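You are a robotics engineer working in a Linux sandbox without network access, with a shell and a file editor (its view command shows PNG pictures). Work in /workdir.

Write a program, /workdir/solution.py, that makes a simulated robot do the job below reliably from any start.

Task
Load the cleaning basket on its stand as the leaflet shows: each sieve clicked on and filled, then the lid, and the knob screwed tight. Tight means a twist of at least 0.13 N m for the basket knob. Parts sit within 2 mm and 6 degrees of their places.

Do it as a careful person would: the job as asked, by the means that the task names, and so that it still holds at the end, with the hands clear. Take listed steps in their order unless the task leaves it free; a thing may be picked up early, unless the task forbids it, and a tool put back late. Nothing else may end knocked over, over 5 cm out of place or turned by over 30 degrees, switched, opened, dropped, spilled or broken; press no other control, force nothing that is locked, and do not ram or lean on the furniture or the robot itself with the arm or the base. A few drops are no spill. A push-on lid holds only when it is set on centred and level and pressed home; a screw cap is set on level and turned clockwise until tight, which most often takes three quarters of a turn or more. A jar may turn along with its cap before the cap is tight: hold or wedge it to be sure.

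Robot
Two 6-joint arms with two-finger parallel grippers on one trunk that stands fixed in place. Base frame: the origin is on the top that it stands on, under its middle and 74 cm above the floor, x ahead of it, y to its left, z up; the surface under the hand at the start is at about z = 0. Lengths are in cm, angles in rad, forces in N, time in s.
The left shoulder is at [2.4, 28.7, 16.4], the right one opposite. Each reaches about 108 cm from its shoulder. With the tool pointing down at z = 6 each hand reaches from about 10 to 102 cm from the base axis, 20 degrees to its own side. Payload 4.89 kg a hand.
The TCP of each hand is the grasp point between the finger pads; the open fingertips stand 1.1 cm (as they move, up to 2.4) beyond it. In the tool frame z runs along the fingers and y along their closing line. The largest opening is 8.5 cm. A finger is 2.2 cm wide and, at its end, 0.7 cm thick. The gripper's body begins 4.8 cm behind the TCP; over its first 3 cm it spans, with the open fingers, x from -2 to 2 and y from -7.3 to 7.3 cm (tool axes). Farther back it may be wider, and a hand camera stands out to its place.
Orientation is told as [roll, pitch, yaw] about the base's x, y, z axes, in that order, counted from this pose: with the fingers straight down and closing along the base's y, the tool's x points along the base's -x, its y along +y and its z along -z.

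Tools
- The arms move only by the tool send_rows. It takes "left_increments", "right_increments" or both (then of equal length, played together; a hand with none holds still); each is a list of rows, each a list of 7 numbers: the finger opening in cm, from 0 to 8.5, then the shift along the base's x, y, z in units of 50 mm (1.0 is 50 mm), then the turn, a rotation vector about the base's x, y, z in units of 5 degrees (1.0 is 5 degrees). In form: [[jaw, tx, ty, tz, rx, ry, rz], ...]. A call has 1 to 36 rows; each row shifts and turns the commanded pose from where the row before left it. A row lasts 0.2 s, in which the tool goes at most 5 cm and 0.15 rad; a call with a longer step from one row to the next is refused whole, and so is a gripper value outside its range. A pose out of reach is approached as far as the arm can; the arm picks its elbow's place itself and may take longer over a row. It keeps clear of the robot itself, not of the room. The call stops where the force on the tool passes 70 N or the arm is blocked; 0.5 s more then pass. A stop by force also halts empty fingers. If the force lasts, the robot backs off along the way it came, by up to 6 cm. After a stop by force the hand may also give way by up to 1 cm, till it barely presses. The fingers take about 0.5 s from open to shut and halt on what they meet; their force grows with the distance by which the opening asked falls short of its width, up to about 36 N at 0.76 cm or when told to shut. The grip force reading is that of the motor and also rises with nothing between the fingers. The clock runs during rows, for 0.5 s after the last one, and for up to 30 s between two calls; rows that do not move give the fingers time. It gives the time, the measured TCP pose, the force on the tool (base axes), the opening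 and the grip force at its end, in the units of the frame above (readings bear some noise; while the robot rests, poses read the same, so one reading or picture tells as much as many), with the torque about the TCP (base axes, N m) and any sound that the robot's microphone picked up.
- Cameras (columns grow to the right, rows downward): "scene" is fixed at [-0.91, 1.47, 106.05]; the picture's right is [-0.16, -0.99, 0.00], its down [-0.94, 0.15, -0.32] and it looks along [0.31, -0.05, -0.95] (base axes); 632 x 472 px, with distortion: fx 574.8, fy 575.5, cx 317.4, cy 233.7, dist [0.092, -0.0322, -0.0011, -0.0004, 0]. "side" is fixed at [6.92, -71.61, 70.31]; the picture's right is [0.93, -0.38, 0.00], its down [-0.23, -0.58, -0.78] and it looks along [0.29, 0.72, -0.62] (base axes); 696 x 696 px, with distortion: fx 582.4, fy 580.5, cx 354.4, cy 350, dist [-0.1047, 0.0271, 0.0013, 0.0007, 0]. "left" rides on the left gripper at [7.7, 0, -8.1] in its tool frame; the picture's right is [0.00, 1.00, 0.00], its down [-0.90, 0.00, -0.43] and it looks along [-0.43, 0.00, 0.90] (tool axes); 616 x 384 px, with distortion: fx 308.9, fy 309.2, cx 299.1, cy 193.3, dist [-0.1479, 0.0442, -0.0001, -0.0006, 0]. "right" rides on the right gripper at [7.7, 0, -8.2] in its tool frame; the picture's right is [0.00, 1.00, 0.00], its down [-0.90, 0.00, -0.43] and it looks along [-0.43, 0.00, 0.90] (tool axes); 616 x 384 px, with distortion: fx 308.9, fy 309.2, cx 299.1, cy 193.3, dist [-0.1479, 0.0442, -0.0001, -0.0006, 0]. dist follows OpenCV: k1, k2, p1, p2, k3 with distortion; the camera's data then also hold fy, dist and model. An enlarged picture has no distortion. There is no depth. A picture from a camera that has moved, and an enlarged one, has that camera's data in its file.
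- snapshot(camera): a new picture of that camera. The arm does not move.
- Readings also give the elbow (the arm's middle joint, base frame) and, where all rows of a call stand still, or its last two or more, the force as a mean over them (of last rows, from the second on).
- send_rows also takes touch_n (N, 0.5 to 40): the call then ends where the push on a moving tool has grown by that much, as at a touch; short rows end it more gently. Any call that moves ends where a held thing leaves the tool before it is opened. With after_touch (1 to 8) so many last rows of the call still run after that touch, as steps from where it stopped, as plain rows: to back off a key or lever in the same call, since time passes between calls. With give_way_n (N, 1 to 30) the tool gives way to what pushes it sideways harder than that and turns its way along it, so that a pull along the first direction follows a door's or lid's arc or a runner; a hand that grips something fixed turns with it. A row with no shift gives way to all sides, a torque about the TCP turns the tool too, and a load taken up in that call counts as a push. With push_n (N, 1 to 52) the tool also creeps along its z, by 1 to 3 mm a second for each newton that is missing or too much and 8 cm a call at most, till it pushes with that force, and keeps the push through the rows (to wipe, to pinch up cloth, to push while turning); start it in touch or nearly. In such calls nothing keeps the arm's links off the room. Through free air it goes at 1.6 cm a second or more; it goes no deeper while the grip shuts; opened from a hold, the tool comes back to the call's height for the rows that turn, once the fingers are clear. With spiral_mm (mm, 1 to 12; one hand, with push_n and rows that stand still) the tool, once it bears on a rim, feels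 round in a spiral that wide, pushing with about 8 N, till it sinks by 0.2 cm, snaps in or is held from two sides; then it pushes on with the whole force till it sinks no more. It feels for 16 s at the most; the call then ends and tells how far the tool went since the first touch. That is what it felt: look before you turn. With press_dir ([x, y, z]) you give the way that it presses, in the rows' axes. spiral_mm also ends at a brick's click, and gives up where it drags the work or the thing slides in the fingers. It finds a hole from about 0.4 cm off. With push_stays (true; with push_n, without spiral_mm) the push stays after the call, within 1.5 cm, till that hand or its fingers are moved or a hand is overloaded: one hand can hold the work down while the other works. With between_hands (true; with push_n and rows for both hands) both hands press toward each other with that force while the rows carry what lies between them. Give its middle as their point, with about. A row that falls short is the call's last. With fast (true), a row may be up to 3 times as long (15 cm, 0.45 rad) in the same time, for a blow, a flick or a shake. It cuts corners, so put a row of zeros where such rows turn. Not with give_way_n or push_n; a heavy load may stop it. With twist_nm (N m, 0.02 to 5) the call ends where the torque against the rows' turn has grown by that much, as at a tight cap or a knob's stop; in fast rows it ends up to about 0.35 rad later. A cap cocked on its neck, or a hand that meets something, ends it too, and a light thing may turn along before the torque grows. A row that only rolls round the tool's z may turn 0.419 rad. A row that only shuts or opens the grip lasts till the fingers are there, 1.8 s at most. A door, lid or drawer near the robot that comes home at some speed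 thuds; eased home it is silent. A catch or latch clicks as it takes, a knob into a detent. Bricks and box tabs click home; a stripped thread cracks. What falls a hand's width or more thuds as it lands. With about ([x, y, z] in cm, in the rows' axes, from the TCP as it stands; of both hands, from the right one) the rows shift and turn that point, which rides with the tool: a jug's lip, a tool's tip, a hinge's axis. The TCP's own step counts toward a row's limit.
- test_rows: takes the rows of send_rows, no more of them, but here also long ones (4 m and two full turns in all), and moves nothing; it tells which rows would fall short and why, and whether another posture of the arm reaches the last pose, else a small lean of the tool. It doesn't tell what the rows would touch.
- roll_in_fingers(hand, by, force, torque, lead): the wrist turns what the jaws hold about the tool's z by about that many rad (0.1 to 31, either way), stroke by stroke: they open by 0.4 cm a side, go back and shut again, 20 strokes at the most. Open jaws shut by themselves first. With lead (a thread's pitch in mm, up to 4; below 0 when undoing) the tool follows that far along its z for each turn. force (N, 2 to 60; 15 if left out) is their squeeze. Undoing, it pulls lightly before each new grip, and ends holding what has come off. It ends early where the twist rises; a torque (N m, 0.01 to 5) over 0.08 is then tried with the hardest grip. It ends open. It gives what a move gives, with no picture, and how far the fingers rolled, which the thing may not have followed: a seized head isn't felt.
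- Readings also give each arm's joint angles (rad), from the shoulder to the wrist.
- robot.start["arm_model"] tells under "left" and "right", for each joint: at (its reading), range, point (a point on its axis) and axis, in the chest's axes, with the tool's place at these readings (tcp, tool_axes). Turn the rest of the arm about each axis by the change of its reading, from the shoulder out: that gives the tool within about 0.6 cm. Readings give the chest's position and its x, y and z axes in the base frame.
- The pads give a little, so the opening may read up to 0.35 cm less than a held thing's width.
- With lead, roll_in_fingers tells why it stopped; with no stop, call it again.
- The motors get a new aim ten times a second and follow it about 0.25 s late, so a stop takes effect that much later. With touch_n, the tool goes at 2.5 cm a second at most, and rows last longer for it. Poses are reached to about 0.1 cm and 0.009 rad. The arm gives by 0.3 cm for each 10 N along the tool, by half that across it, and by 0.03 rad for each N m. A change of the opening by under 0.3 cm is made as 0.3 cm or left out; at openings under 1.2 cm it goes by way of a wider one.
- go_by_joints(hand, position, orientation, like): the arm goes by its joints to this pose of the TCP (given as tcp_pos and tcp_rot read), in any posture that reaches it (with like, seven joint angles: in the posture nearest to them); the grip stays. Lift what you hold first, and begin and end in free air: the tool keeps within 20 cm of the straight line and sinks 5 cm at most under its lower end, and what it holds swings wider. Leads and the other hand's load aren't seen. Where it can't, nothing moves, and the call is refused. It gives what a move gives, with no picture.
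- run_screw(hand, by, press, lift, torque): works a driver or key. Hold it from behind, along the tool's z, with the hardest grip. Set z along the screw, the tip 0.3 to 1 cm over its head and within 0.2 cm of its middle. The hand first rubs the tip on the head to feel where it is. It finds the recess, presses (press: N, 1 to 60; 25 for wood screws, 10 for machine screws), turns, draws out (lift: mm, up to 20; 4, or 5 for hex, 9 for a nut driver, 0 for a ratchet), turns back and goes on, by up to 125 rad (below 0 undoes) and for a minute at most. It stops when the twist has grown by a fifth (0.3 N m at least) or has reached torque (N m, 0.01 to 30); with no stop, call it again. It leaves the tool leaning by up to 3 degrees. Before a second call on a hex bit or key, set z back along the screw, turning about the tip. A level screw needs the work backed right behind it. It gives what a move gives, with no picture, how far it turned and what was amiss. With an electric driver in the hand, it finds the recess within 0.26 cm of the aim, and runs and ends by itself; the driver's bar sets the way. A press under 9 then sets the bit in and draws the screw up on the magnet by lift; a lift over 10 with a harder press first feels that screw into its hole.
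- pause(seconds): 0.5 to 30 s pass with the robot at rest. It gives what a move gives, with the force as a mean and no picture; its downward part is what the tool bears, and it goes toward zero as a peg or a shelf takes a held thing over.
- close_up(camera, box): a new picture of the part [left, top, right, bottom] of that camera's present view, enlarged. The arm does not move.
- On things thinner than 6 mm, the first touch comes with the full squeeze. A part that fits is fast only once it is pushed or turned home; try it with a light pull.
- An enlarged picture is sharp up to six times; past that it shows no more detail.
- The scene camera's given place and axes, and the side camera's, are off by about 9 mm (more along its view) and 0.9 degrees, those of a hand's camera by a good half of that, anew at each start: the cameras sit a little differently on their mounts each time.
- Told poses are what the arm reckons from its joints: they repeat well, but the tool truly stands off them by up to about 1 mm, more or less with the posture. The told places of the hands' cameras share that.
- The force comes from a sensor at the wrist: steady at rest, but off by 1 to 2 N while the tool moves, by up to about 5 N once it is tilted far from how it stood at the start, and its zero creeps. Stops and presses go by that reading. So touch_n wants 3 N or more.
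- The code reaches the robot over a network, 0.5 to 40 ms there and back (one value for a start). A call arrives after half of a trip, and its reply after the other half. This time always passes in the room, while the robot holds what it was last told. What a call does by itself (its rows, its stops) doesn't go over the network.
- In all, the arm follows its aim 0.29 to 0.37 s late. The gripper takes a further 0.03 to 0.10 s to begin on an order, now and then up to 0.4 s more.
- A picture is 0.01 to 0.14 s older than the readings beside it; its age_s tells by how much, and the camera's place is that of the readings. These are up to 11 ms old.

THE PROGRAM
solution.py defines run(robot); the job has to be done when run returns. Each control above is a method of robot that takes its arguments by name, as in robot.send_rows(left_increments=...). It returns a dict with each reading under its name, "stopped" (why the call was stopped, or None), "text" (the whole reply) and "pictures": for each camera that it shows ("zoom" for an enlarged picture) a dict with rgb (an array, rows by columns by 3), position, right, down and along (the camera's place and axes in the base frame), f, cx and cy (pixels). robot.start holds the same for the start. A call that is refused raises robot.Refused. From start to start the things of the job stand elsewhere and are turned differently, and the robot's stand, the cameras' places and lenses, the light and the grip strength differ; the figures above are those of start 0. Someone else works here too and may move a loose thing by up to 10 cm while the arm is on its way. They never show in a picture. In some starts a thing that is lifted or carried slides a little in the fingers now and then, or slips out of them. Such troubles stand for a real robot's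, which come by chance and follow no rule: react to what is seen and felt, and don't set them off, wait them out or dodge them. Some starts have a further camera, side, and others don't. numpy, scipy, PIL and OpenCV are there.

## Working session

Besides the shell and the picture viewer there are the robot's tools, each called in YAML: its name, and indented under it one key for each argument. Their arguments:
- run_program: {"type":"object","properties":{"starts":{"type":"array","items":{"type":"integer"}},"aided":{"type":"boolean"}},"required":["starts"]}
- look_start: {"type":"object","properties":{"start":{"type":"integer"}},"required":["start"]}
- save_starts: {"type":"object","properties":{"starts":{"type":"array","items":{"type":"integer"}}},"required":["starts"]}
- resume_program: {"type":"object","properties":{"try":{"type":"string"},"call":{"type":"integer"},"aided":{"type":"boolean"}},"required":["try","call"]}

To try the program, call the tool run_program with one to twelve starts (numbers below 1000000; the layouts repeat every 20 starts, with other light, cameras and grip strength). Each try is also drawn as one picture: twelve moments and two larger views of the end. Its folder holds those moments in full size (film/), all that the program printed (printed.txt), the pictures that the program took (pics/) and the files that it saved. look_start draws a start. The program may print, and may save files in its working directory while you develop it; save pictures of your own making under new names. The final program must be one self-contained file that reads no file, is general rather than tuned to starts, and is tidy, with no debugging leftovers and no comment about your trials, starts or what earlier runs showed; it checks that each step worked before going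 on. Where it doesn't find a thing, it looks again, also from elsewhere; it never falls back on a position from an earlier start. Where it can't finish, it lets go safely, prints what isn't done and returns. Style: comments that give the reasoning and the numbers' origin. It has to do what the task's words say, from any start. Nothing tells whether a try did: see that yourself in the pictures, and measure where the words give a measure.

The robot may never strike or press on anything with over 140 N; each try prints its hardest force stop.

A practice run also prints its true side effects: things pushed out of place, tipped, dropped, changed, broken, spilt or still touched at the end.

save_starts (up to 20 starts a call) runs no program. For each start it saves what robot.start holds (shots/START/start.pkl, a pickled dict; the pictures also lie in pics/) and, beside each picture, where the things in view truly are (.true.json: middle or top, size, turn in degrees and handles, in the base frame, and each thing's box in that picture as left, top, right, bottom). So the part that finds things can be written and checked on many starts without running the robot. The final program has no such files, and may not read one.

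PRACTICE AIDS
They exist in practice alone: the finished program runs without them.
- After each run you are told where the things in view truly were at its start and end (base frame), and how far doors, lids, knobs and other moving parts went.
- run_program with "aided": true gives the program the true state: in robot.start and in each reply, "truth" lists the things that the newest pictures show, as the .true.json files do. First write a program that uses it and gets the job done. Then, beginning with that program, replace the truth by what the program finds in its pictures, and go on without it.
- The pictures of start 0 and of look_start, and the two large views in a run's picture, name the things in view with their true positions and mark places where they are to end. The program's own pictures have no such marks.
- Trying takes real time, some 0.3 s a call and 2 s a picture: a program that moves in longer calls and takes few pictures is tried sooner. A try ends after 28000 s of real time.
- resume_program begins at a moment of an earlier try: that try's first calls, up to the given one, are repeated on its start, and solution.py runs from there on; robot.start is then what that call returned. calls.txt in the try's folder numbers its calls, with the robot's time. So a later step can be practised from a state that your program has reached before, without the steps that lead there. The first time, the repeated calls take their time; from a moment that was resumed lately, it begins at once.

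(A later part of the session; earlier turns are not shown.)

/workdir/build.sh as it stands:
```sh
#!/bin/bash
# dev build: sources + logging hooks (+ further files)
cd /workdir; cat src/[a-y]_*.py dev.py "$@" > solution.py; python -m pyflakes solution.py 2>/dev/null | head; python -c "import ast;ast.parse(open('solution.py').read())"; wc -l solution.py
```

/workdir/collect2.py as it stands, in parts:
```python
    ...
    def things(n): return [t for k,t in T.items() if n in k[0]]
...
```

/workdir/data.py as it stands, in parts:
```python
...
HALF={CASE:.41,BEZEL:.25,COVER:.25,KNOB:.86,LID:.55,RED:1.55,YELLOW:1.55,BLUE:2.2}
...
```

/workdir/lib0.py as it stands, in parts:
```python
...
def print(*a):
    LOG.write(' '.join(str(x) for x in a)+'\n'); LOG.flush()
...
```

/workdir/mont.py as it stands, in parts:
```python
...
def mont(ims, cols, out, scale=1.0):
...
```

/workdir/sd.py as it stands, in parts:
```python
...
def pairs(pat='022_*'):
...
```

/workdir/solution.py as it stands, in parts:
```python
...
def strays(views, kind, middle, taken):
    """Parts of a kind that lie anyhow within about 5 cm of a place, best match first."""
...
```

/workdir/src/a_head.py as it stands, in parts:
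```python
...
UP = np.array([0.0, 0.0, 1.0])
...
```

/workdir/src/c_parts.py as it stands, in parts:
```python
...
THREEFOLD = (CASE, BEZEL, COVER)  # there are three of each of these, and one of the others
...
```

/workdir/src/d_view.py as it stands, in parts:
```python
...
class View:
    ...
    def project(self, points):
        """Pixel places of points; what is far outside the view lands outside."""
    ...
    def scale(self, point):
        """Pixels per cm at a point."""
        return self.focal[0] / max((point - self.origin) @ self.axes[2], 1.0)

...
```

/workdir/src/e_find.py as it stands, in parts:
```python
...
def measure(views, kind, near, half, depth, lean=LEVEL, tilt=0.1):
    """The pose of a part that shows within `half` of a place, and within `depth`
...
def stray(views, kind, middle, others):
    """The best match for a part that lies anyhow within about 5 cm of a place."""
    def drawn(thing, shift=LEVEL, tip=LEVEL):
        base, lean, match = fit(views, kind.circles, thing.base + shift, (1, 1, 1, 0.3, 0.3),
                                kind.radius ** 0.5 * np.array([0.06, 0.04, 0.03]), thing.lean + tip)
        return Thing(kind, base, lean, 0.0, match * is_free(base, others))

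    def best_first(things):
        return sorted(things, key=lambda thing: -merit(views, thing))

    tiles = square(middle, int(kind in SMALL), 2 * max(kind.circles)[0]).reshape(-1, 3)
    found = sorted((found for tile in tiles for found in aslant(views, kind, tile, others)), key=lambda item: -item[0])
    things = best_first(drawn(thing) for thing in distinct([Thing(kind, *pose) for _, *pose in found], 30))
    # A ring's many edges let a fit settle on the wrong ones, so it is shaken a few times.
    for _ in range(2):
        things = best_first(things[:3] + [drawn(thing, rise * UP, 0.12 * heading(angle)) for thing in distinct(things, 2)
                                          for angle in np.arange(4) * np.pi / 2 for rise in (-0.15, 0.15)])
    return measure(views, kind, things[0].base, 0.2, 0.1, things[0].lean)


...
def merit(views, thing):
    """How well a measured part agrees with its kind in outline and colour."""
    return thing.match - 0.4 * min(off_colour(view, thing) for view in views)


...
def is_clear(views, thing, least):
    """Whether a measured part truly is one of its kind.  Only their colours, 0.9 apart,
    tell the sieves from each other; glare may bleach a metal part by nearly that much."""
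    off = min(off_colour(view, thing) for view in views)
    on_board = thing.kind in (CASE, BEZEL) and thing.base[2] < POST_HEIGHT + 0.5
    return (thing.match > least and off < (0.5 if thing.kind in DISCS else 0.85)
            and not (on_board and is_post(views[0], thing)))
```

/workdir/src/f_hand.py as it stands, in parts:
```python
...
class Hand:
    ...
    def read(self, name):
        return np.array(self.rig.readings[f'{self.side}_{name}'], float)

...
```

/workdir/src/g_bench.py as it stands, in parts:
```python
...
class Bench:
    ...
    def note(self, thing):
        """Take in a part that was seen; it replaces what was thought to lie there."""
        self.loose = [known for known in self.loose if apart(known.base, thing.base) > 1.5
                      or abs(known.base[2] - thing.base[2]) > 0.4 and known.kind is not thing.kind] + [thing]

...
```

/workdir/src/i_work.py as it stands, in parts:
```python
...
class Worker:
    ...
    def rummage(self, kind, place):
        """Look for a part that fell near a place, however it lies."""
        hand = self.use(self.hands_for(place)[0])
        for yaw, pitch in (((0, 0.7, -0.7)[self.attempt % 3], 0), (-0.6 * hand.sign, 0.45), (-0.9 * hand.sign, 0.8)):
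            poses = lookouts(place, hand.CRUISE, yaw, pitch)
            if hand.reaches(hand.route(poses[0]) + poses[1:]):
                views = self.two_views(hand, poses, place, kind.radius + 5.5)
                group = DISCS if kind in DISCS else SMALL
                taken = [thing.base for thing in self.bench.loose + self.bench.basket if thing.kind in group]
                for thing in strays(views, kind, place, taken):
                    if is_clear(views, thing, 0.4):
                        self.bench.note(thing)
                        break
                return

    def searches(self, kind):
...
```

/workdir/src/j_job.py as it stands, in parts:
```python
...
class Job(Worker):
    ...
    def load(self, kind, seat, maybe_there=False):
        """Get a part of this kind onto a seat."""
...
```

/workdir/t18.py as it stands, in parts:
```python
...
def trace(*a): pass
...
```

```bash
cd /workdir && cat src/j_job.py dev.py dev_drop.py se.py
```

```text
# ----------------------------------------------------------------------- job

class Job(Worker):
    """The leaflet's steps."""

    def __init__(self, robot):
        super().__init__(robot)
        self.tight = False

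    def find_stand(self, hand):
        if self.bench.basket:
            self.use(hand).calibrate(self.bench.stand)
            return
        self.overview(hand, self.attempt)
        spots = detect([hand.look()], STAND.circles, np.array([28.0, 0, 0]), 24, 0.15, 0.2)
        if not spots:
            raise Setback('no stand in sight')
        # Where the best match has failed twice, the next best gets its turn.
        bearing = hand.calibrate(spots[self.attempt // 2 % len(spots)][1])
        self.bench.basket.append(Thing(STAND, hand.stand, LEVEL, bearing))

    def make_room(self):
        """Move parts off from where the basket will leave no room for a hand.  This only
        eases later steps, so it is given up at the third failure."""
        for thing in list(self.bench.loose if self.attempt < 3 else []):
            if not thing.kind.pegs and apart(thing.base, self.bench.stand) < 11.5:
                self.set_aside(self.take(thing)[0])

    def inspect(self, kind, seat):
        """The part as it lies at its seat, or None if it isn't there."""
        hand = self.busy[0]
        place = hand.stand + seat.offset
        views = self.two_views(hand, lookouts(place, place[2] + 9, seat.yaw), place, kind.radius + 1.5)
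        thing = measure(views, kind, place + 0.2 * UP, 0.5, 0.4, tilt=0.2)
        trace('inspect', kind.name, thing.base - place, thing.lean, thing.match, off_colour(views[0], thing), seat.bearing is not None and np.degrees(wrap(thing.bearing - seat.bearing, 2 * np.pi / kind.folds)))
        # The rim of the sieve below gives a missing lid a match of about 0.4.
        return thing if is_clear(views, thing, 0.55 if kind in DISCS else 0.35) else None

    def seated(self, kind, seat):
        """Whether the part sits within the task's 2 mm and 6 degrees.  Its height and turn
        are measured less truly than that, but a part that is not down is off by far more."""
        thing = self.inspect(kind, seat)
        if thing is None:
            return False
        self.bench.note(thing)
        turned = 0 if seat.bearing is None else wrap(thing.bearing - seat.bearing, 2 * np.pi / kind.folds)
        off = thing.base - self.busy[0].stand - seat.offset
        if np.hypot(*off[:2]) > 0.2 or abs(off[2]) > 0.27 or thing.tilt > 0.09 or abs(turned) > 0.12:
            return False
        self.bench.forget(thing)
        self.bench.basket.append(thing)
        return True

    def load(self, kind, seat, maybe_there=False):
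        """Get a part of this kind onto a seat."""
        if (self.attempt or maybe_there) and self.seated(kind, seat):
            return
        hand = self.fetch(kind)
        self.put(hand, seat)
        self.release(hand)
        if not self.seated(kind, seat):
            raise Setback('it is not on its seat')

    def mount(self, sieve, seat):
        """Set a sieve on, and press it home with the fingers on its hub either side of its pin."""
        if self.bench.basket[-1].kind is not sieve:
            self.load(sieve, seat)
        hand = self.busy[0]
        if 'snap' not in self.rig.heard:
            shoulder = Pose(hand.stand + seat.offset + (2.45 + tip_reach(1.25)) * UP, hand.pose.yaw)
            hand.jaw = 2.6
            hand.go(shoulder.back(2.2))
            hand.grip(1.25)
            hand.go(shoulder.back(0.3))
            hand.settle(shoulder.back(0.3))
            hand.feel(shoulder.back(-0.4), 0.1, 4)
            # Push fits take up to 30 N.
            hand.send([hand.row()] * 10, push_n=min(35 + 3 * self.attempt, 50))
            hand.jaw = 2.6
            hand.go(shoulder.back(4.0))
        self.bench.basket.pop()
        if not self.seated(sieve, seat):
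            raise Setback('it is not on its seat')
        if 'snap' not in self.rig.heard:
            raise Setback('no click was heard')

    def fill(self, kind, seats):
        """Put a part on each seat of the top sieve."""
        smooth = [self.persist(f'putting in a {kind.name}', self.load, kind, seat) for seat in seats]
        # A part that fell, or the hand that fetched it out, may have jolted the others.
        for seat in [] if all(smooth) else seats:
            self.bench.basket.pop(-len(seats))
            self.persist(f'checking a {kind.name}', self.load, kind, seat, True)

    def screw(self, hand):
        """Turn the knob down its stud, stroke by stroke, until it is tight."""
        pitch, step, firm, zeros = 0.095, 0.4, 0, []
        middle = hand.easy_yaw(hand.stand)
        # The pads hold the knurl at this height all the way down the thread.
        around = Pose(hand.stand + 12.75 * UP, hand.pose.yaw)
        for _ in range(14):  # it needs about six turns, and a stroke makes three quarters of one
            hand.grip(KNOB.width + 0.8)
            hand.go(around._replace(yaw=hand.pose.yaw))
            zeros.append(hand.read('wrist_torque')[2])
            hand.send([hand.row(twist=0.4 * UP)] * int((middle + 2.7 - hand.pose.yaw) / 0.4) + [hand.row()])
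            hand.settle(around)
            zeros.append(hand.read('wrist_torque')[2])
            hand.grip(0)
            if abs(hand.width - KNOB.width) > 0.25:
                raise Setback('the knob is not on its stud')
            # The stud is part of the top sieve, and under a lasting twist the sieves creep
            # round on their pins.  So each step is quick, and the twist is read after it.
            while hand.pose.yaw - step > middle - 2.7:
                hand.send([hand.row(-pitch * step / (2 * np.pi) * UP, -step * UP)])
                twist = hand.read('wrist_torque')[2] - np.median(zeros)
                trace('twist', twist, float(np.median(zeros)), step)
                # 0.13 N m is asked for, and a reading is good to 0.015.
                firm += twist > 0.144
                if twist > 0.164 or firm == 2:
                    self.tight = True
                    return
                # On the lid the twist grows by 0.3 N m a radian.
                step = float(np.clip((0.19 - twist) / 0.3, 0.15, 0.4))
        raise Setback('the knob does not get tight')

    def close(self, start, home):
        """Start the knob on its stud, unless it is there already, and screw it down."""
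        hand = self.busy[0]
        if not self.tight:
            knob = self.inspect(KNOB, home) if self.attempt else None
            if knob and apart(knob.base, hand.stand) < 0.25 and knob.tilt < 0.15:
                hand.go(Pose(hand.stand + 18.0 * UP))
            else:
                hand = self.fetch(KNOB)
                self.put(hand, start)
                # Half a turn under a light push makes the thread take.
                hand.send([hand.row()] * 3, push_n=4)
                self.last, self.held = self.held, None
                count = int((hand.pose.yaw - hand.easy_yaw(hand.stand) + 2.7) / 0.4)
                hand.send([hand.row(-0.006 * UP, -0.4 * UP)] * count + [hand.row()])
            self.screw(hand)
            self.release(hand)
        if not self.seated(KNOB, home):
            raise Setback('it is not down on the lid')

    def work(self):
        for hand in (self.left, self.right):
            self.persist('finding the stand', self.find_stand, hand)
            self.persist('looking round', self.survey, hand)
        screws = self.bench.basket[0].bearing
        # Each sieve, its part, and the height, entry and slack of that part's seats.
        layers = ((RED, CASE, 0.25, 1.15, 0.5), (YELLOW, BEZEL, 0.25, 0.95, 0.68), (BLUE, COVER, 0.3, 0.4, 0.7))
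        for level, (sieve, part, floor, entry, slack) in enumerate(layers):
            self.persist('making room', self.make_room)
            # The stand is 2.2 cm high and a sieve adds 2.3.  The seats line up with the stand's
            # screws, but for the 0.012 rad by which the knob's twist will turn each joint back.
            seat = Seat((2.2 + 2.3 * level) * UP, 0.85, 0.45, screws + 0.012 * (level + 1))
            self.rig.heard = ''
            self.persist(f'clicking on the {sieve.name}', self.mount, sieve, seat)
            # The fingers have room only along the wall, and that is how a case's lugs go too.
            self.fill(part, [Seat(seat.offset + SEAT_RADIUS * heading(angle) + floor * UP, entry, slack,
                                  angle + np.pi / 2 if part.marks else None, wrap(angle, np.pi))
                             for angle in self.bench.basket[-1].bearing + THIRD * np.arange(3)])
        self.persist('setting on the lid', self.load, LID, Seat(9.1 * UP, 2.1, 0.5))
        self.persist('screwing on the knob', self.close, Seat(10.7 * UP, 0.5, 0.25), Seat(10.2 * UP, 0.0, 0.0))


def run(robot):
    job = Job(robot)
    try:
        job.work()
        print('The basket is loaded and its knob is tight.')
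    except Unfinished as step:
        print(f'Not done: {step}, and the steps after it.')
    for hand in list(job.busy):
        try:
            job.park(hand)
        except job.troubles as trouble:
            print(f'The {hand.side} hand is not parked: {trouble}')


# ---- development hooks (not part of the final program)
import pickle, time, sys
_LOG=open('log.txt','w'); _N=[0]; _RIG=[None]
np.set_printoptions(precision=3,suppress=True,linewidth=200)
def trace(*a):
    t=_RIG[0].readings.get('t') if _RIG[0] else 0
    _LOG.write(f'{t:6.1f} '+' '.join(f'{x:.3f}' if isinstance(x,float) else str(x) for x in a)+'\n'); _LOG.flush()
_call=Rig.call
def _c(self,name,**k):
    _RIG[0]=self; r=_call(self,name,**k)
    if name=='send_rows':
        for s in('left','right'):
            if s+'_increments' in k:
                extra=[l[:170] for l in r['text'].split('\n') if l and not l.startswith(('left_','right_','chest','t:','left joints','right joints'))]
                trace('   .',s[0],len(k[s+'_increments']),{a:b for a,b in k.items() if 'incr' not in a} or '',r[s+'_tcp_pos'],r[s+'_tcp_rot'],'F',r[s+'_contact_force'],'Tz',r[s+'_wrist_torque'][2],'w',r[s+'_grip_width'],r[s+'_grip_force'],extra or '')
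    return r
Rig.call=_c
_vinit=View.__init__
def _v(self,picture,origin,axes,tool=None):
    _vinit(self,picture,origin,axes,tool); self.n=None
    if _RIG[0] is not None and any(picture is p for p in _RIG[0].readings.get('pictures',{}).values()) and picture is not getattr(_v,'last',None) and not any(picture is p for p in _RIG[0].robot.start['pictures'].values()):
        _v.last=picture; _N[0]+=1; self.n=_N[0]; f=sys._getframe(1); names=[]
        while f and len(names)<5: names.append(f.f_code.co_name); f=f.f_back
        names=[n for n in names if n not in('view','look','<listcomp>','<genexpr>')][:1]
        d={k:v for k,v in picture.items() if k!='rgb'}; d['jpg']=cv2.imencode('.jpg',picture['rgb'][...,::-1],[1,96,cv2.IMWRITE_JPEG_SAMPLING_FACTOR,cv2.IMWRITE_JPEG_SAMPLING_FACTOR_444])[1]
        pickle.dump(dict(pic=d,origin=origin,axes=axes,tool=tool,truth=_RIG[0].readings.get('truth'),tag=names[0],note=getattr(trace,'note',''),t=_RIG[0].readings.get('t')),open(f'v{_N[0]:03d}.pkl','wb'))
        trace('   view',_N[0],names[0])
View.__init__=_v

# ---- development only: drop a part on purpose, once a step
_rng=[None]; _dropped=set()
_shift=Worker.shift
def _s(self,hand,places,yaw=None,bearing=None):
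    if _rng[0] is None: _rng[0]=np.random.default_rng(int(self.rig.robot.start['pictures']['scene']['rgb'].sum())%100000)
    key=(len(self.bench.basket),self.held.kind.name)
    if yaw is None or apart(places[-1],self.bench.stand)>5 or key in _dropped or self.held.kind.name not in DROP: return _shift(self,hand,places,yaw,bearing)
    _dropped.add(key)
    if _rng[0].random()>DROP[self.held.kind.name]: return _shift(self,hand,places,yaw,bearing)
    poses=[hand.pose.at(hand.pos+place-self.held.base) for place in places]
    poses[-1],moved=bring(hand,self.held,places[-1],yaw,bearing)
    rows=hand.rows(poses,3.0)+[hand.row()]*2; i=int(_rng[0].integers(2,len(rows)-2))
    for r in rows[i:]: r[0]=min(hand.width+2.0,8.5)
    before=hand.pos; hand.send(rows[:i+2]); hand.grip(0)
    self.held=replace(self.held,base=self.held.base+hand.pos-before)
    trace('DROPPED',self.held.kind.name,i,len(rows),self.held.base)
    raise Setback('dropped on purpose')
Worker.shift=_s
_rum=Worker.rummage
def _r(self,kind,place):
    trace.note=(kind.name,place.tolist(),[t.base.tolist() for t in self.bench.loose+self.bench.basket if t.kind in (DISCS if kind in DISCS else SMALL)],[(d.kind.name,d.base.tolist()) for d in self.bench.discs])
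    trace('RUMMAGE',kind.name,place)
    try: _rum(self,kind,place)
    finally: trace.note=''
    trace('   truth',[(t['centre'],t.get('tilt',0)) for t in self.rig.readings.get('truth') or [] if 'centre' in t and kind.name.split()[-1] in t['name'].split()[-1]])
Worker.rummage=_r
_pers=Worker.persist
def _p(self,what,step,*a):
    "a step that can't be finished is skipped, to gather more cases"
    try: return _pers(self,what,step,*a)
    except Unfinished:
        if not what.startswith(('putting','checking')): raise
        trace('GAVE UP',what); self.bench.basket.append(Thing(a[0],self.bench.stand+a[1].offset)); return True
Worker.persist=_p
Worker.ATTEMPTS=5
import os; os.environ['OMP_NUM_THREADS']='1'; os.environ['OPENBLAS_NUM_THREADS']='1'
from sd import *
from multiprocessing import Pool
cv2.setNumThreads(1)
P=pairs()
def one(i):
    p=P[i]; k=p['kind']; t=p['true']; V=p['views']; c=np.array(t['centre'],float); t0=time.time()
    place=p['place'] if p['where']!='board' else at_height(p['goal'],0)
    if k is KNOB: place=at_height(p['goal'],0)
    r=stray(V,k,place,p['others']); dt=time.time()-t0
    e=r.base+turn(r.lean)@UP*HALF[k]-c
    f=stray(V,k,place,p['others']+[Thing(k,c-HALF[k]*UP+[0,0,.5])]) if FALSE else r
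    col=lambda x:min(off_colour(v,x) for v in V)
    return i,r,f"{i:2} {k.name[:6]} {p['where'][:5]} t{t.get('tilt',0):3} -> {np.degrees(r.tilt):3.0f} xy {np.hypot(*e[:2]):.2f} z {e[2]:+.2f} m {r.match:.2f} c {col(r):.2f}"+(f" | false m {f.match:.2f} c {col(f):.2f} t {f.tilt:.1f} d {apart(f.base,c):.1f}" if FALSE else '')+f" {dt:.0f}s"
FALSE='f' in sys.argv
if __name__=='__main__':
    ids=[int(a) for a in sys.argv[1:] if a.isdigit()] or range(len(P))
    with Pool(2) as pool: R=pool.map(one,ids,1)
    for r in R: print(r[2])
    pickle.dump({r[0]:(r[1].base,r[1].lean) for r in R},open('se.pkl','wb'))
```

```bash
cd /workdir && cat sd.py off.py && python - <<'E'
import re
p='src/e_find.py'; s=open(p).read()
s=s.replace("""    return measure(views, kind, things[0].base, 0.2, 0.1, things[0].lean)
""","""    # Two views of a flat part tell little of its lean, so lying level is tried as well.
    return best_first([measure(views, kind, things[0].base, 0.2, 0.1, things[0].lean),
                       measure(views, kind, things[0].base, 0.6, 0.6, tilt=0.05)])[0]
""")
open(p,'w').write(s)
E
time python se.py 15 24 31 38
```

```text
from data import *
KIND={k.name:k for k in SMALL+DISCS}
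def pairs(pat='022_*'):
    out=[]
    for run in sorted(glob.glob('/workdir/runs/'+pat)):
        V=[v for v in views(os.path.basename(run),tag=('two_views',)) if v.note]
        prev=None
        for a,b in zip(V[::2],V[1::2]):
            kind=KIND[a.note[0]]; goal=np.array(a.note[3]); place=np.array(a.note[1])
            allT={str(t['centre']):t for t in a.truth+b.truth if 'centre' in t}.values()
            T=[t for t in allT if NAMES[kind] in t['name'] and not (t.get('tilt',0)<2 and abs(t['centre'][2]-HALF[kind]-1.6)<.08 and a.note[2]=='board')]
            seen=[o['true']['centre'] for o in out if o['run']==run]
            T=[t for t in T if all(np.linalg.norm(np.array(t['centre'])-s)>.25 for s in seen)]
            if not T: continue
            t=min(T,key=lambda t:apart(t['centre'],goal))
            others=[Thing(k,np.array(x['centre'])-HALF[k]*UP) for x in allT for k in SMALL if x is not t and NAMES[k] in x['name']]
            out.append(dict(run=run,views=[a,b],kind=kind,place=place,where=a.note[2],true=t,others=others,goal=goal))
    return out
if __name__=='__main__':
    P=pairs(); ims=[]
    for i,p in enumerate(P):
        t=p['true']; print(i,p['kind'].name[:6],p['where'][:5],t.get('tilt',0),round(apart(t['centre'],p['goal']),1),end=' | ')
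        v=p['views'][0]; u=v.project(np.array(t['centre'],float)); r=int(3*v.scale(np.array(t['centre'],float)))
        im=cv2.getRectSubPix(v.rgb[...,::-1].copy(),(2*r,2*r),(float(u[0]),float(u[1]))); im=cv2.resize(im,(170,170),interpolation=cv2.INTER_AREA)
        cv2.putText(im,f"{i} t{t.get('tilt',0)}",(3,14),0,.5,(255,0,255),2); ims.append(im)
    mont(ims,9,'v/a.png')
import glob,pickle,time,sys,os
for f in sorted(glob.glob('/workdir/src/[a-y]_*.py')): exec(open(f).read())
from mont import mont
np.set_printoptions(precision=3,suppress=True,linewidth=200)
def trace(*a): print(*a)
def load(f):
    d=pickle.load(open(f,'rb')); p=dict(d['pic']); p['rgb']=cv2.imdecode(p['jpg'],1)[...,::-1].copy()
    v=View(p,d['origin'],d['axes'],d['tool']); v.d=d; v.f=f; v.note=d['note']; v.tag=d['tag']; v.truth=d['truth']; return v
def views(pat,note=None,tag=None):
    for f in sorted(glob.glob(f'/workdir/runs/{pat}/v*.pkl')):
        d=pickle.load(open(f,'rb'))
        if (note is None or d['note'] in note) and (tag is None or d['tag'] in tag): yield load(f)
def bgr(v,txt=None):
    im=v.rgb[...,::-1].copy(); cv2.putText(im,txt or v.f.split('runs/')[1][:-4]+' '+v.tag,(3,14),0,.5,(255,255,255),1); return im
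def drawn(v,circles,base,lean=(0,0,0),im=None,col=(255,0,255)):
    im=bgr(v) if im is None else im; P=outline(v,circles,base,lean)[0]@turn(lean).T+base
    for u,s in zip(v.project(P),v.sees(P)):
        if s: cv2.circle(im,(int(round(u[0])),int(round(u[1]))),1,col,-1)
    return im
15 copper blue  t  0 ->  34 xy 0.74 z -0.48 m 0.54 c 0.01 9s
24 copper blue  t  0 ->   0 xy 0.02 z +0.10 m 0.59 c 0.05 8s
31 copper board t  0 ->   0 xy 0.14 z -0.01 m 0.58 c 0.02 10s
38 copper blue  t  0 ->  11 xy 0.15 z -0.20 m 0.57 c 0.04 8s
real	0m19.642s
user	0m36.120s
sys	0m0.578s
```

```bash
cd /workdir && cat > se2.py <<'E'
from sd import *
P=pairs(); R=pickle.load(open('se.pkl','rb')); ims=[]
for i in (15,38):
    p=P[i]; k=p['kind']; V=p['views']; b,l=R[i]; c=np.array(p['true']['centre'],float); tb=c-HALF[k]*UP
    print(i,'found',b,l,'true',tb,p['true'].get('tilt'))
    for near,half,depth in ((b,0.6,0.6),(b,1.0,1.0),(tb,.3,.2)):
        m=measure(V,k,near,half,depth,tilt=0.05); print('  ',m.base-tb,m.lean,m.match,merit(V,m))
    for v in V:
        im=drawn(v,k.circles,b,l); im=drawn(v,k.circles,m.base,m.lean,im,(0,255,0)); u=v.project(c); r=int(3*v.scale(c))
        ims.append(cv2.resize(cv2.getRectSubPix(im,(2*r,2*r),(float(u[0]),float(u[1]))),(450,450)))
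mont(ims,2,'v/a.png')
E
python se2.py
```

```text
15 found [39.529 13.068 -0.186] [-0.187  0.571  0.   ] true [40.4  13.2   0.25] 0
   [-0.385 -0.134 -0.732] [0. 0. 0.] 0.4802736776846427 0.4742031031621232
   [-0.171  0.058  0.147] [ 0.001 -0.001  0.   ] 0.5911811828613281 0.5766745375692431
   [-0.164  0.061  0.116] [-0.001 -0.002  0.   ] 0.6130043312355324 0.59917704578721
38 found [44.769  8.525  0.053] [ 0.069 -0.183  0.   ] true [44.6   8.6   0.25] 0
   [ 0.121 -0.108 -0.166] [ 0.002 -0.005  0.   ] 0.5393763930709274 0.5226633178136089
   [ 0.118 -0.107 -0.158] [ 0.001 -0.005  0.   ] 0.5384363386366102 0.5213500273071098
   [ 0.12  -0.098 -0.192] [ 0.001 -0.005  0.   ] 0.5523898654513888 0.5357446349192694
```

View /workdir/v/a.png

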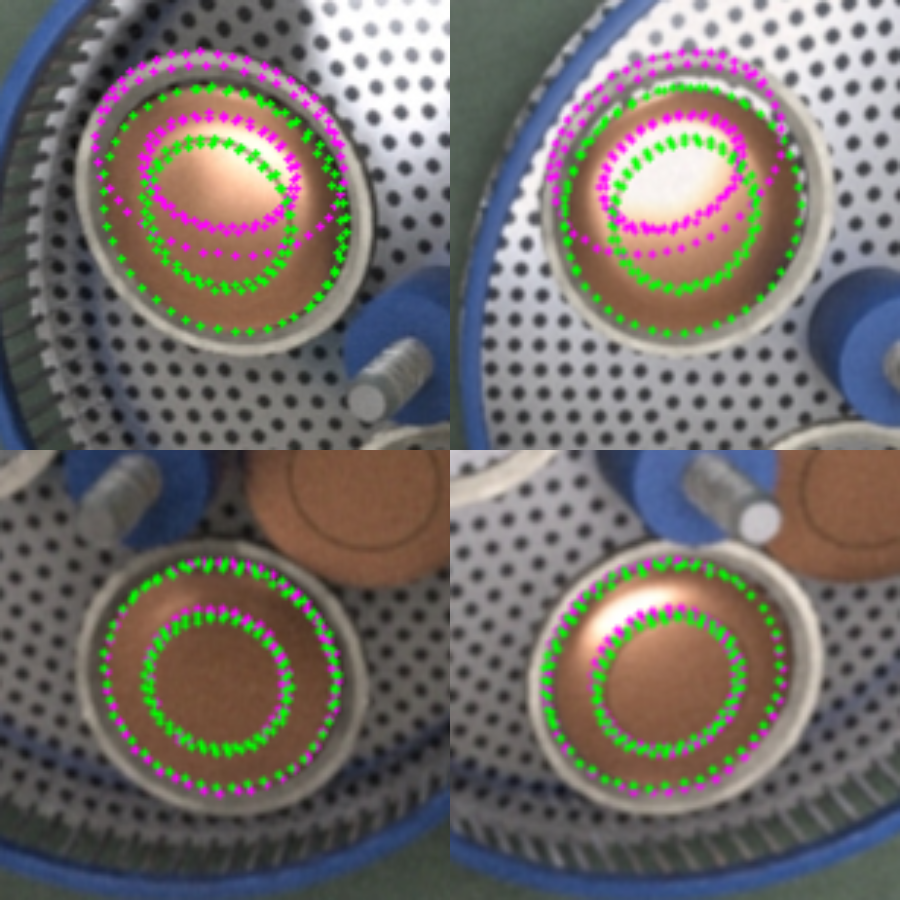

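```bash
cd /workdir && python - <<'E'
p='src/e_find.py'; s=open(p).read()
s=s.replace("measure(views, kind, things[0].base, 0.6, 0.6, tilt=0.05)","measure(views, kind, things[0].base, 1.0, 1.0, tilt=0.05)")
open(p,'w').write(s)
p='src/i_work.py'; s=open(p).read()
s=s.replace("""                taken = [thing.base for thing in self.bench.loose + self.bench.basket if thing.kind in group]
                for thing in strays(views, kind, place, taken):
                    if is_clear(views, thing, 0.4):
                        self.bench.note(thing)
                        break
                return
""","""                others = [thing for thing in self.bench.loose + self.bench.basket if thing.kind in group]
                thing = stray(views, kind, place, others)
                trace('stray', kind.name, thing.base, thing.lean, thing.match, merit(views, thing))
                # So wide a search always turns up something, so colour has to agree as well.
                if is_clear(views, thing, 0.5) and (kind not in THREEFOLD or merit(views, thing) > 0.46):
                    self.bench.note(thing)
                return
""")
open(p,'w').write(s)
p='dev_drop.py'; s=open(p).read()
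open(p,'w').write(s)
E
./build.sh
```

```text
1501 solution.py
```

run_program:
  starts: [11,2,3,4,7,8]
  aided: true

```text
start 11: the program ran to its end; ended at 1282 s after 860 calls; force stops 0; side effects: none; picture: runs/023_start11/film.png
truly, at the start (base frame, cm): empty steel case middle [19.4, -9.5, 2.0], turned -149.0 degrees; empty steel case middle [15.5, -14.3, 2.0], turned -124.0 degrees; empty steel case middle [11.5, -19.1, 2.0], turned -99.0 degrees; gold bezel middle [23.7, -13.0, 1.8], turned -149.0 degrees; gold bezel middle [19.8, -17.8, 1.8], turned -124.0 degrees; gold bezel middle [15.9, -22.6, 1.8], turned -99.0 degrees; copper case cover middle [28.1, -16.6, 1.8], turned -149.0 degrees; copper case cover middle [24.1, -21.4, 1.8], turned -124.0 degrees; copper case cover middle [20.2, -26.2, 1.8], turned -99.0 degrees; gauze lid middle [42.8, -8.1, 0.6], turned -119.0 degrees; red rimmed sieve middle [17.0, 13.6, 1.6], turned -71.0 degrees; yellow rimmed sieve middle [43.0, 29.4, 1.6], turned 0.0 degrees; blue rimmed sieve middle [42.5, 14.7, 2.2], turned -99.0 degrees; basket knob middle [20.4, 2.9, 0.9], turned 147.0 degrees; basket leaflet middle [63.1, -5.7, 13.3], turned -89.0 degrees; winding key middle [38.9, -41.2, 2.3], turned -90.0 degrees
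truly, at the end (base frame, cm): empty steel case middle [33.6, 0.1, 2.9], turned -89.0 degrees; empty steel case middle [28.9, 2.6, 2.9], turned -149.0 degrees; empty steel case middle [29.0, -2.8, 2.9], turned -28.0 degrees; gold bezel middle [33.6, 0.0, 5.0], turned -150.0 degrees; gold bezel middle [29.0, 2.8, 5.0], turned 175.0 degrees; gold bezel middle [28.9, -2.8, 5.0], turned -41.0 degrees; copper case cover middle [33.5, 0.0, 7.4], turned -150.0 degrees; copper case cover middle [29.0, 2.7, 7.4], turned 174.0 degrees; copper case cover middle [28.9, -2.7, 7.4], turned -40.0 degrees; gauze lid middle [30.5, 0.0, 9.7], turned -122.0 degrees; red rimmed sieve middle [30.5, 0.0, 3.8], turned -89.0 degrees; yellow rimmed sieve middle [30.5, 0.0, 6.1], turned 30.0 degrees; blue rimmed sieve middle [30.5, 0.0, 9.0], turned -91.0 degrees; basket knob middle [30.5, 0.0, 11.0], turned 121.0 degrees; pallet anchor middle [32.5, -40.8, 2.7], turned -90.0 degrees; winding key middle [38.9, -41.2, 2.3], turned -90.0 degrees
The basket is loaded and its knob is tight.

start 2: the program ran to its end; ended at 858 s after 595 calls; force stops 0; side effects: none; picture: runs/023_start2/film.png
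truly, at the start (base frame, cm): empty steel case middle [30.3, -15.2, 2.0], turned -102.0 degrees; empty steel case middle [31.2, -21.3, 2.0], turned -77.0 degrees; empty steel case middle [32.0, -27.5, 2.0], turned -52.0 degrees; gold bezel middle [35.9, -14.4, 1.8], turned -102.0 degrees; gold bezel middle [36.7, -20.6, 1.8], turned -77.0 degrees; gold bezel middle [37.6, -26.7, 1.8], turned -52.0 degrees; copper case cover middle [41.4, -13.7, 1.8], turned -102.0 degrees; copper case cover middle [42.3, -19.8, 1.8], turned -77.0 degrees; copper case cover middle [43.1, -25.9, 1.8], turned -52.0 degrees; gauze lid middle [40.4, -0.6, 0.6], turned 34.0 degrees; red rimmed sieve middle [21.3, 13.7, 1.6], turned -109.0 degrees; yellow rimmed sieve middle [36.5, 31.4, 1.6], turned 59.0 degrees; blue rimmed sieve middle [41.9, 15.8, 2.2], turned -91.0 degrees; basket knob middle [21.6, -4.2, 0.9], turned -96.0 degrees; basket leaflet middle [62.5, -4.3, 13.3], turned -87.0 degrees; winding key middle [38.9, -41.2, 2.3], turned -90.0 degrees
truly, at the end (base frame, cm): empty steel case middle [33.5, 0.0, 2.9], turned -90.0 degrees; empty steel case middle [28.9, 2.8, 2.9], turned -149.0 degrees; empty steel case middle [29.0, -2.7, 2.9], turned -30.0 degrees; gold bezel middle [33.6, 0.0, 5.0], turned -102.0 degrees; gold bezel middle [28.9, 2.7, 5.0], turned -136.0 degrees; gold bezel middle [29.0, -2.7, 5.0], turned 9.0 degrees; copper case cover middle [33.6, 0.0, 7.4], turned -102.0 degrees; copper case cover middle [28.9, 2.7, 7.4], turned -137.0 degrees; copper case cover middle [29.0, -2.7, 7.4], turned 7.0 degrees; gauze lid middle [30.5, 0.1, 9.7], turned 32.0 degrees; red rimmed sieve middle [30.5, 0.0, 3.8], turned -90.0 degrees; yellow rimmed sieve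 middle [30.5, 0.0, 6.1], turned 30.0 degrees; blue rimmed sieve middle [30.5, 0.0, 9.0], turned -90.0 degrees; basket knob middle [30.5, 0.0, 11.0], turned -120.0 degrees; pallet anchor middle [32.5, -40.7, 2.7], turned -90.0 degrees; winding key middle [38.9, -41.2, 2.3], turned -90.0 degrees
The basket is loaded and its knob is tight.

start 3: the program ran to its end; ended at 1110 s after 829 calls; force stops 0; side effects: none; picture: runs/023_start3/film.png
truly, at the start (base frame, cm): empty steel case middle [21.7, -19.8, 2.0], turned -101.0 degrees; empty steel case middle [22.6, -25.9, 2.0], turned -76.0 degrees; empty steel case middle [23.5, -32.0, 2.0], turned -51.0 degrees; gold bezel middle [27.2, -18.9, 1.8], turned -101.0 degrees; gold bezel middle [28.2, -25.1, 1.8], turned -76.0 degrees; gold bezel middle [29.1, -31.2, 1.8], turned -51.0 degrees; copper case cover middle [32.8, -18.1, 1.8], turned -101.0 degrees; copper case cover middle [33.7, -24.2, 1.8], turned -76.0 degrees; copper case cover middle [34.6, -30.4, 1.8], turned -51.0 degrees; gauze lid middle [37.5, -4.4, 0.6], turned -90.0 degrees; red rimmed sieve middle [21.8, 7.5, 1.6], turned -95.0 degrees; yellow rimmed sieve middle [9.1, 22.7, 1.6], turned 178.0 degrees; blue rimmed sieve middle [38.7, 10.4, 2.2], turned -171.0 degrees; basket knob middle [17.0, -3.2, 0.9], turned -150.0 degrees; basket leaflet middle [58.5, -2.1, 13.3], turned -90.0 degrees; winding key middle [33.9, -46.2, 2.3], turned -90.0 degrees
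truly, at the end (base frame, cm): empty steel case middle [28.6, -5.1, 2.9], turned -90.0 degrees; empty steel case middle [23.9, -2.3, 2.9], turned -150.0 degrees; empty steel case middle [24.0, -7.7, 2.9], turned -30.0 degrees; gold bezel middle [28.6, -4.9, 5.0], turned -96.0 degrees; gold bezel middle [23.9, -2.3, 5.0], turned -136.0 degrees; gold bezel middle [24.0, -7.7, 5.0], turned 9.0 degrees; copper case cover middle [28.6, -5.0, 7.4], turned -100.0 degrees; copper case cover middle [24.0, -2.3, 7.4], turned -135.0 degrees; copper case cover middle [24.0, -7.8, 7.4], turned 8.0 degrees; gauze lid middle [25.5, -5.0, 9.7], turned -55.0 degrees; red rimmed sieve middle [25.5, -5.0, 3.8], turned -90.0 degrees; yellow rimmed sieve middle [25.5, -5.0, 6.1], turned 151.0 degrees; blue rimmed sieve middle [25.5, -5.0, 9.0], turned 151.0 degrees; basket knob middle [25.5, -5.0, 11.0], turned 145.0 degrees; winding key middle [33.9, -46.2, 2.3], turned -90.0 degrees; pallet anchor middle [27.5, -45.7, 2.7], turned -90.0 degrees
clicking on the red sieve: the red sieve is not between the fingers
setting on the lid: the right hand did not arrive (stopped in row 6 (right hand): the held thing left the tool; the commanded pose is now the measured one)
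screwing on the knob: the basket knob is not between the fingers
screwing on the knob: the basket knob is not between the fingers
The basket is loaded and its knob is tight.

start 4: the program ran to its end; ended at 913 s after 628 calls; force stops 0; side effects: none; picture: runs/023_start4/film.png
truly, at the start (base frame, cm): empty steel case middle [30.7, -16.0, 2.0], turned -117.0 degrees; empty steel case middle [29.9, -22.2, 2.0], turned -92.0 degrees; empty steel case middle [29.2, -28.3, 2.0], turned -67.0 degrees; gold bezel middle [36.2, -16.7, 1.8], turned -117.0 degrees; gold bezel middle [35.5, -22.8, 1.8], turned -92.0 degrees; gold bezel middle [34.8, -29.0, 1.8], turned -67.0 degrees; copper case cover middle [41.8, -17.3, 1.8], turned -117.0 degrees; copper case cover middle [41.1, -23.5, 1.8], turned -92.0 degrees; copper case cover middle [40.3, -29.6, 1.8], turned -67.0 degrees; gauze lid middle [43.3, 6.5, 0.6], turned -175.0 degrees; red rimmed sieve middle [28.2, 14.3, 1.6], turned 158.0 degrees; yellow rimmed sieve middle [30.4, 35.1, 1.6], turned -96.0 degrees; blue rimmed sieve middle [43.9, 20.4, 2.2], turned 90.0 degrees; basket knob middle [7.4, -17.5, 0.9], turned 53.0 degrees; basket leaflet middle [63.4, -1.9, 13.3], turned -90.0 degrees; winding key middle [38.9, -41.2, 2.3], turned -90.0 degrees
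truly, at the end (base frame, cm): empty steel case middle [33.5, 0.0, 2.9], turned -89.0 degrees; empty steel case middle [28.9, 2.7, 2.9], turned -149.0 degrees; empty steel case middle [29.0, -2.8, 2.9], turned -29.0 degrees; gold bezel middle [33.6, 0.1, 5.0], turned -116.0 degrees; gold bezel middle [28.9, 2.6, 5.0], turned -151.0 degrees; gold bezel middle [28.9, -2.8, 5.0], turned -6.0 degrees; copper case cover middle [33.6, 0.1, 7.4], turned -115.0 degrees; copper case cover middle [28.8, 2.6, 7.4], turned -152.0 degrees; copper case cover middle [29.0, -2.8, 7.4], turned -4.0 degrees; gauze lid middle [30.6, 0.0, 9.7], turned -175.0 degrees; red rimmed sieve middle [30.5, 0.0, 3.8], turned 151.0 degrees; yellow rimmed sieve middle [30.5, 0.0, 6.1], turned -90.0 degrees; blue rimmed sieve middle [30.5, 0.0, 9.0], turned 32.0 degrees; basket knob middle [30.5, 0.0, 11.0], turned 37.0 degrees; pallet anchor middle [32.5, -40.8, 2.7], turned -90.0 degrees; winding key middle [38.9, -41.2, 2.3], turned -90.0 degrees
The basket is loaded and its knob is tight.

start 7: the program ran to its end; ended at 894 s after 615 calls; force stops 0; side effects: none; picture: runs/023_start7/film.png
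truly, at the start (base frame, cm): empty steel case middle [33.7, -12.7, 2.0], turned -113.0 degrees; empty steel case middle [33.3, -18.9, 2.0], turned -88.0 degrees; empty steel case middle [33.0, -25.1, 2.0], turned -63.0 degrees; gold bezel middle [39.3, -13.0, 1.8], turned -113.0 degrees; gold bezel middle [38.9, -19.2, 1.8], turned -88.0 degrees; gold bezel middle [38.6, -25.4, 1.8], turned -63.0 degrees; copper case cover middle [44.9, -13.3, 1.8], turned -113.0 degrees; copper case cover middle [44.5, -19.5, 1.8], turned -88.0 degrees; copper case cover middle [44.2, -25.7, 1.8], turned -63.0 degrees; gauze lid middle [43.6, -0.4, 0.6], turned 97.0 degrees; red rimmed sieve middle [21.6, 14.4, 1.6], turned -71.0 degrees; yellow rimmed sieve middle [44.0, 35.7, 1.6], turned -47.0 degrees; blue rimmed sieve middle [42.0, 16.0, 2.2], turned -90.0 degrees; basket knob middle [20.3, -3.5, 0.9], turned 16.0 degrees; winding key middle [38.9, -41.2, 2.3], turned -90.0 degrees; pallet anchor middle [32.5, -40.8, 2.7], turned -90.0 degrees
truly, at the end (base frame, cm): empty steel case middle [33.5, 0.0, 2.9], turned -89.0 degrees; empty steel case middle [28.9, 2.7, 2.9], turned -150.0 degrees; empty steel case middle [28.9, -2.8, 2.9], turned -29.0 degrees; gold bezel middle [33.6, -0.1, 5.0], turned -115.0 degrees; gold bezel middle [29.0, 2.8, 5.0], turned -150.0 degrees; gold bezel middle [28.8, -2.6, 5.0], turned -5.0 degrees; copper case cover middle [33.6, 0.0, 7.4], turned -114.0 degrees; copper case cover middle [29.1, 2.6, 7.4], turned -145.0 degrees; copper case cover middle [28.9, -2.7, 7.4], turned -3.0 degrees; gauze lid middle [30.5, 0.0, 9.7], turned 127.0 degrees; red rimmed sieve middle [30.5, 0.0, 3.8], turned -90.0 degrees; yellow rimmed sieve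 middle [30.5, 0.0, 6.1], turned -91.0 degrees; blue rimmed sieve middle [30.5, 0.0, 9.0], turned -91.0 degrees; basket knob middle [30.5, 0.0, 11.0], turned -12.0 degrees; pallet anchor middle [32.5, -40.8, 2.7], turned -90.0 degrees; winding key middle [38.9, -41.2, 2.3], turned -90.0 degrees
The basket is loaded and its knob is tight.

start 8: the program ran to its end; ended at 968 s after 726 calls; force stops 0; side effects: none; picture: runs/023_start8/film.png
truly, at the start (base frame, cm): empty steel case middle [25.7, -26.6, 2.0], turned -117.0 degrees; empty steel case middle [25.0, -32.8, 2.0], turned -92.0 degrees; empty steel case middle [24.2, -38.9, 2.0], turned -67.0 degrees; gold bezel middle [31.3, -27.3, 1.8], turned -117.0 degrees; gold bezel middle [30.5, -33.5, 1.8], turned -92.0 degrees; gold bezel middle [29.8, -39.6, 1.8], turned -67.0 degrees; copper case cover middle [36.8, -28.0, 1.8], turned -117.0 degrees; copper case cover middle [36.1, -34.1, 1.8], turned -92.0 degrees; copper case cover middle [35.3, -40.3, 1.8], turned -67.0 degrees; gauze lid middle [44.3, -7.7, 0.6], turned -93.0 degrees; red rimmed sieve middle [15.6, -1.9, 1.6], turned -168.0 degrees; yellow rimmed sieve middle [43.1, 24.1, 1.6], turned 176.0 degrees; blue rimmed sieve middle [41.6, 8.0, 2.2], turned -82.0 degrees; basket knob middle [47.2, -29.3, 0.9], turned 168.0 degrees; basket leaflet middle [62.9, -9.0, 13.3], turned -88.0 degrees; winding key middle [38.9, -51.2, 2.3], turned -90.0 degrees
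truly, at the end (base frame, cm): empty steel case middle [33.5, -10.0, 2.9], turned -89.0 degrees; empty steel case middle [28.8, -7.3, 2.9], turned -150.0 degrees; gold bezel middle [33.6, -9.9, 5.0], turned -115.0 degrees; gold bezel middle [28.8, -7.3, 5.0], turned -151.0 degrees; gold bezel middle [29.1, -12.8, 5.0], turned -6.0 degrees; copper case cover middle [33.7, -9.9, 7.4], turned -116.0 degrees; copper case cover middle [28.9, -7.4, 7.4], turned -149.0 degrees; copper case cover middle [29.0, -12.8, 7.4], turned -7.0 degrees; gauze lid middle [30.5, -9.9, 9.7], turned -94.0 degrees; red rimmed sieve middle [30.5, -10.0, 3.8], turned 151.0 degrees; yellow rimmed sieve middle [30.5, -10.0, 6.1], turned 151.0 degrees; blue rimmed sieve middle [30.5, -10.0, 9.0], turned -88.0 degrees; basket knob middle [30.5, -10.0, 11.0], turned 149.0 degrees; case parts board middle [30.5, -33.5, 0.9], turned -97.0 degrees; pallet anchor middle [32.5, -50.8, 2.7], turned -90.0 degrees; winding key middle [38.9, -51.2, 2.3], turned -90.0 degrees
putting in a steel case: the steel case is not between the fingers
The basket is loaded and its knob is tight.
```

```bash
cd /workdir && for s in 3 8; do echo == $s; grep -v '^ *[0-9.]* *\(\.\|view\|twist\|recognise\)' runs/023_start$s/log.txt | grep -B3 -A4 SETBACK | cut -c1-230; done; echo; grep -h 'STEP\|survey' runs/023_start11/log.txt | cut -c1-100; ls runs/023_start11 | head -30
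```

```text
== 3
== 8

   0.0 STEP finding the stand 0
  30.5 STEP looking round 0
  35.5    view 9 survey
  35.5    view 10 survey
  35.5    view 11 survey
  35.5    view 12 survey
  35.5    view 13 survey
  35.5    view 14 survey
  35.5    view 15 survey
  35.5    view 16 survey
  35.5    view 17 survey
  35.5    view 18 survey
  35.5 survey left [('red sieve', [16.9, 13.6, -0.0]), ('blue sieve', [42.4, 14.7, 0.0]), ('yellow s
  35.5 STEP finding the stand 0
  79.1 STEP looking round 0
  83.9    view 26 survey
  83.9    view 27 survey
  83.9    view 28 survey
  83.9    view 29 survey
  83.9    view 30 survey
  83.9    view 31 survey
  83.9    view 32 survey
  83.9    view 33 survey
  83.9    view 34 survey
  83.9    view 35 survey
  83.9    view 36 survey
  83.9    view 37 survey
  83.9    view 38 survey
  83.9    view 39 survey
  83.9    view 40 survey
  83.9    view 41 survey
  83.9    view 42 survey
  83.9    view 43 survey
  83.9    view 44 survey
  83.9    view 45 survey
  83.9    view 46 survey
  83.9    view 47 survey
  83.9    view 48 survey
  83.9    view 49 survey
  83.9    view 50 survey
  83.9 survey right [('blue sieve', [42.4, 14.7, 0.0]), ('yellow sieve', [42.8, 29.4, 0.1]), ('gauze
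  83.9 STEP making room 0
 148.6 STEP clicking on the red sieve 0
 151.8    view 54 survey
 151.8    view 55 survey
 151.8    view 56 survey
 151.8    view 57 survey
 151.8    view 58 survey
 151.8    view 59 survey
 151.8 survey left [('blue sieve', [42.4, 14.7, 0.0]), ('yellow sieve', [42.8, 29.4, 0.1]), ('gauze 
 204.3 STEP putting in a steel case 0
 208.4    view 67 survey
 208.4    view 68 survey
 208.4    view 69 survey
 208.4    view 70 survey
 208.4 survey left [('blue sieve', [42.4, 14.7, 0.0]), ('yellow sieve', [42.8, 29.4, 0.1]), ('gauze 
 221.7    view 71 survey
 221.7    view 72 survey
 221.7    view 73 survey
 221.7    view 74 survey
 221.7    view 75 survey
 221.7    view 76 survey
 221.7    view 77 survey
 221.7    view 78 survey
 221.7    view 79 survey
 221.7    view 80 survey
 221.7    view 81 survey
 221.7    view 82 survey
 221.7    view 83 survey
 221.7    view 84 survey
 221.7    view 85 survey
 221.7    view 86 survey
 221.7    view 87 survey
 221.7    view 88 survey
 221.7    view 89 survey
 221.7    view 90 survey
 221.7    view 91 survey
 221.7    view 92 survey
 221.7 survey right [('blue sieve', [42.4, 14.7, 0.0]), ('yellow sieve', [42.8, 29.4, 0.1]), ('gauze
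 296.4 STEP putting in a steel case 0
 332.4 STEP putting in a steel case 0
 400.5 STEP making room 0
 400.5 STEP clicking on the yellow sieve 0
 450.0 STEP putting in a gold bezel 0
 487.1 STEP putting in a gold bezel 0
 522.5 STEP putting in a gold bezel 0
 582.4 STEP making room 0
 582.4 STEP clicking on the blue sieve 0
 632.9 STEP putting in a copper cover 0
 637.0    view 143 survey
 637.0    view 144 survey
 637.0    view 145 survey
 637.0    view 146 survey
 637.0 survey left [('gauze lid', [42.8, -8.1, -0.1]), ('basket knob', [15.8, 2.8, 0.0])] 3
 650.7    view 147 survey
 650.7    view 148 survey
 650.7    view 149 survey
 650.7    view 150 survey
 650.7    view 151 survey
 650.7    view 152 survey
 650.7    view 153 survey
 650.7    view 154 survey
 650.7    view 155 survey
 650.7    view 156 survey
 650.7    view 157 survey
 650.7    view 158 survey
 650.7    view 159 survey
 650.7    view 160 survey
 650.7    view 161 survey
 650.7    view 162 survey
 650.7    view 163 survey
 650.7    view 164 survey
 650.7    view 165 survey
 650.7    view 166 survey
 650.7    view 167 survey
 650.7    view 168 survey
 650.7    view 169 survey
 650.7    view 170 survey
 650.7    view 171 survey
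 650.7    view 172 survey
 650.7    view 173 survey
 650.7 survey right [('gauze lid', [42.8, -8.1, -0.1]), ('basket knob', [15.8, 2.8, 0.0]), ('copper 
 695.5    view 174 survey
 695.5    view 175 survey
 695.5    view 176 survey
 695.5 survey left [('gauze lid', [42.8, -8.1, -0.1]), ('basket knob', [15.8, 2.8, 0.0]), ('copper c
 707.2    view 177 survey
 707.2    view 178 survey
 707.2    view 179 survey
 707.2    view 180 survey
 707.2    view 181 survey
 707.2    view 182 survey
 707.2    view 183 survey
 707.2    view 184 survey
 707.2    view 185 survey
 707.2    view 186 survey
 707.2    view 187 survey
 707.2    view 188 survey
 707.2    view 189 survey
 707.2    view 190 survey
 707.2    view 191 survey
 707.2    view 192 survey
 707.2 survey right [('gauze lid', [42.8, -8.1, -0.1]), ('basket knob', [15.8, 2.8, 0.0]), ('copper 
 739.3    view 193 survey
 739.3    view 194 survey
 739.3 survey left [('gauze lid', [42.8, -8.1, -0.1]), ('basket knob', [15.8, 2.8, 0.0]), ('copper c
 748.4    view 195 survey
 748.4    view 196 survey
 748.4    view 197 survey
 748.4    view 198 survey
 748.4    view 199 survey
 748.4    view 200 survey
 748.4    view 201 survey
 748.4    view 202 survey
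 748.4    view 203 survey
 748.4    view 204 survey
 748.4    view 205 survey
 748.4    view 206 survey
 748.4    view 207 survey
 748.4    view 208 survey
 748.4    view 209 survey
 748.4    view 210 survey
 748.4    view 211 survey
 748.4    view 212 survey
 748.4    view 213 survey
 748.4    view 214 survey
 748.4    view 215 survey
 748.4    view 216 survey
 748.4 survey right [('gauze lid', [42.8, -8.1, -0.1]), ('basket knob', [15.8, 2.8, 0.0]), ('copper 
 788.2    view 217 survey
 788.2    view 218 survey
 788.2    view 219 survey
 788.2    view 220 survey
 788.2    view 221 survey
 788.2    view 222 survey
 788.2    view 223 survey
 788.2    view 224 survey
 788.2    view 225 survey
 788.2    view 226 survey
 788.2    view 227 survey
 788.2    view 228 survey
 788.2    view 229 survey
 788.2    view 230 survey
 788.2 survey left [('gauze lid', [42.8, -8.1, -0.1]), ('basket knob', [15.8, 2.8, 0.0]), ('copper c
 819.4    view 231 survey
 819.4    view 232 survey
 819.4    view 233 survey
 819.4    view 234 survey
 819.4    view 235 survey
 819.4    view 236 survey
 819.4    view 237 survey
 819.4    view 238 survey
 819.4    view 239 survey
 819.4    view 240 survey
 819.4    view 241 survey
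 819.4    view 242 survey
 819.4    view 243 survey
 819.4    view 244 survey
 819.4    view 245 survey
 819.4    view 246 survey
 819.4    view 247 survey
 819.4    view 248 survey
 819.4    view 249 survey
 819.4    view 250 survey
 819.4 survey right [('gauze lid', [42.8, -8.1, -0.1]), ('basket knob', [15.8, 2.8, 0.0]), ('copper 
 990.8 STEP putting in a copper cover 0
1020.5 STEP putting in a copper cover 0
1080.7 STEP setting on the lid 0
1110.1 STEP screwing on the knob 0
calls.txt
film
film.png
log.txt
pics
printed.txt
solution.py
v001.pkl
v002.pkl
v003.pkl
v004.pkl
v005.pkl
v006.pkl
v007.pkl
v008.pkl
v009.pkl
v010.pkl
v011.pkl
v012.pkl
v013.pkl
v014.pkl
v015.pkl
v016.pkl
v017.pkl
v018.pkl
v019.pkl
v020.pkl
v021.pkl
v022.pkl
v023.pkl
```

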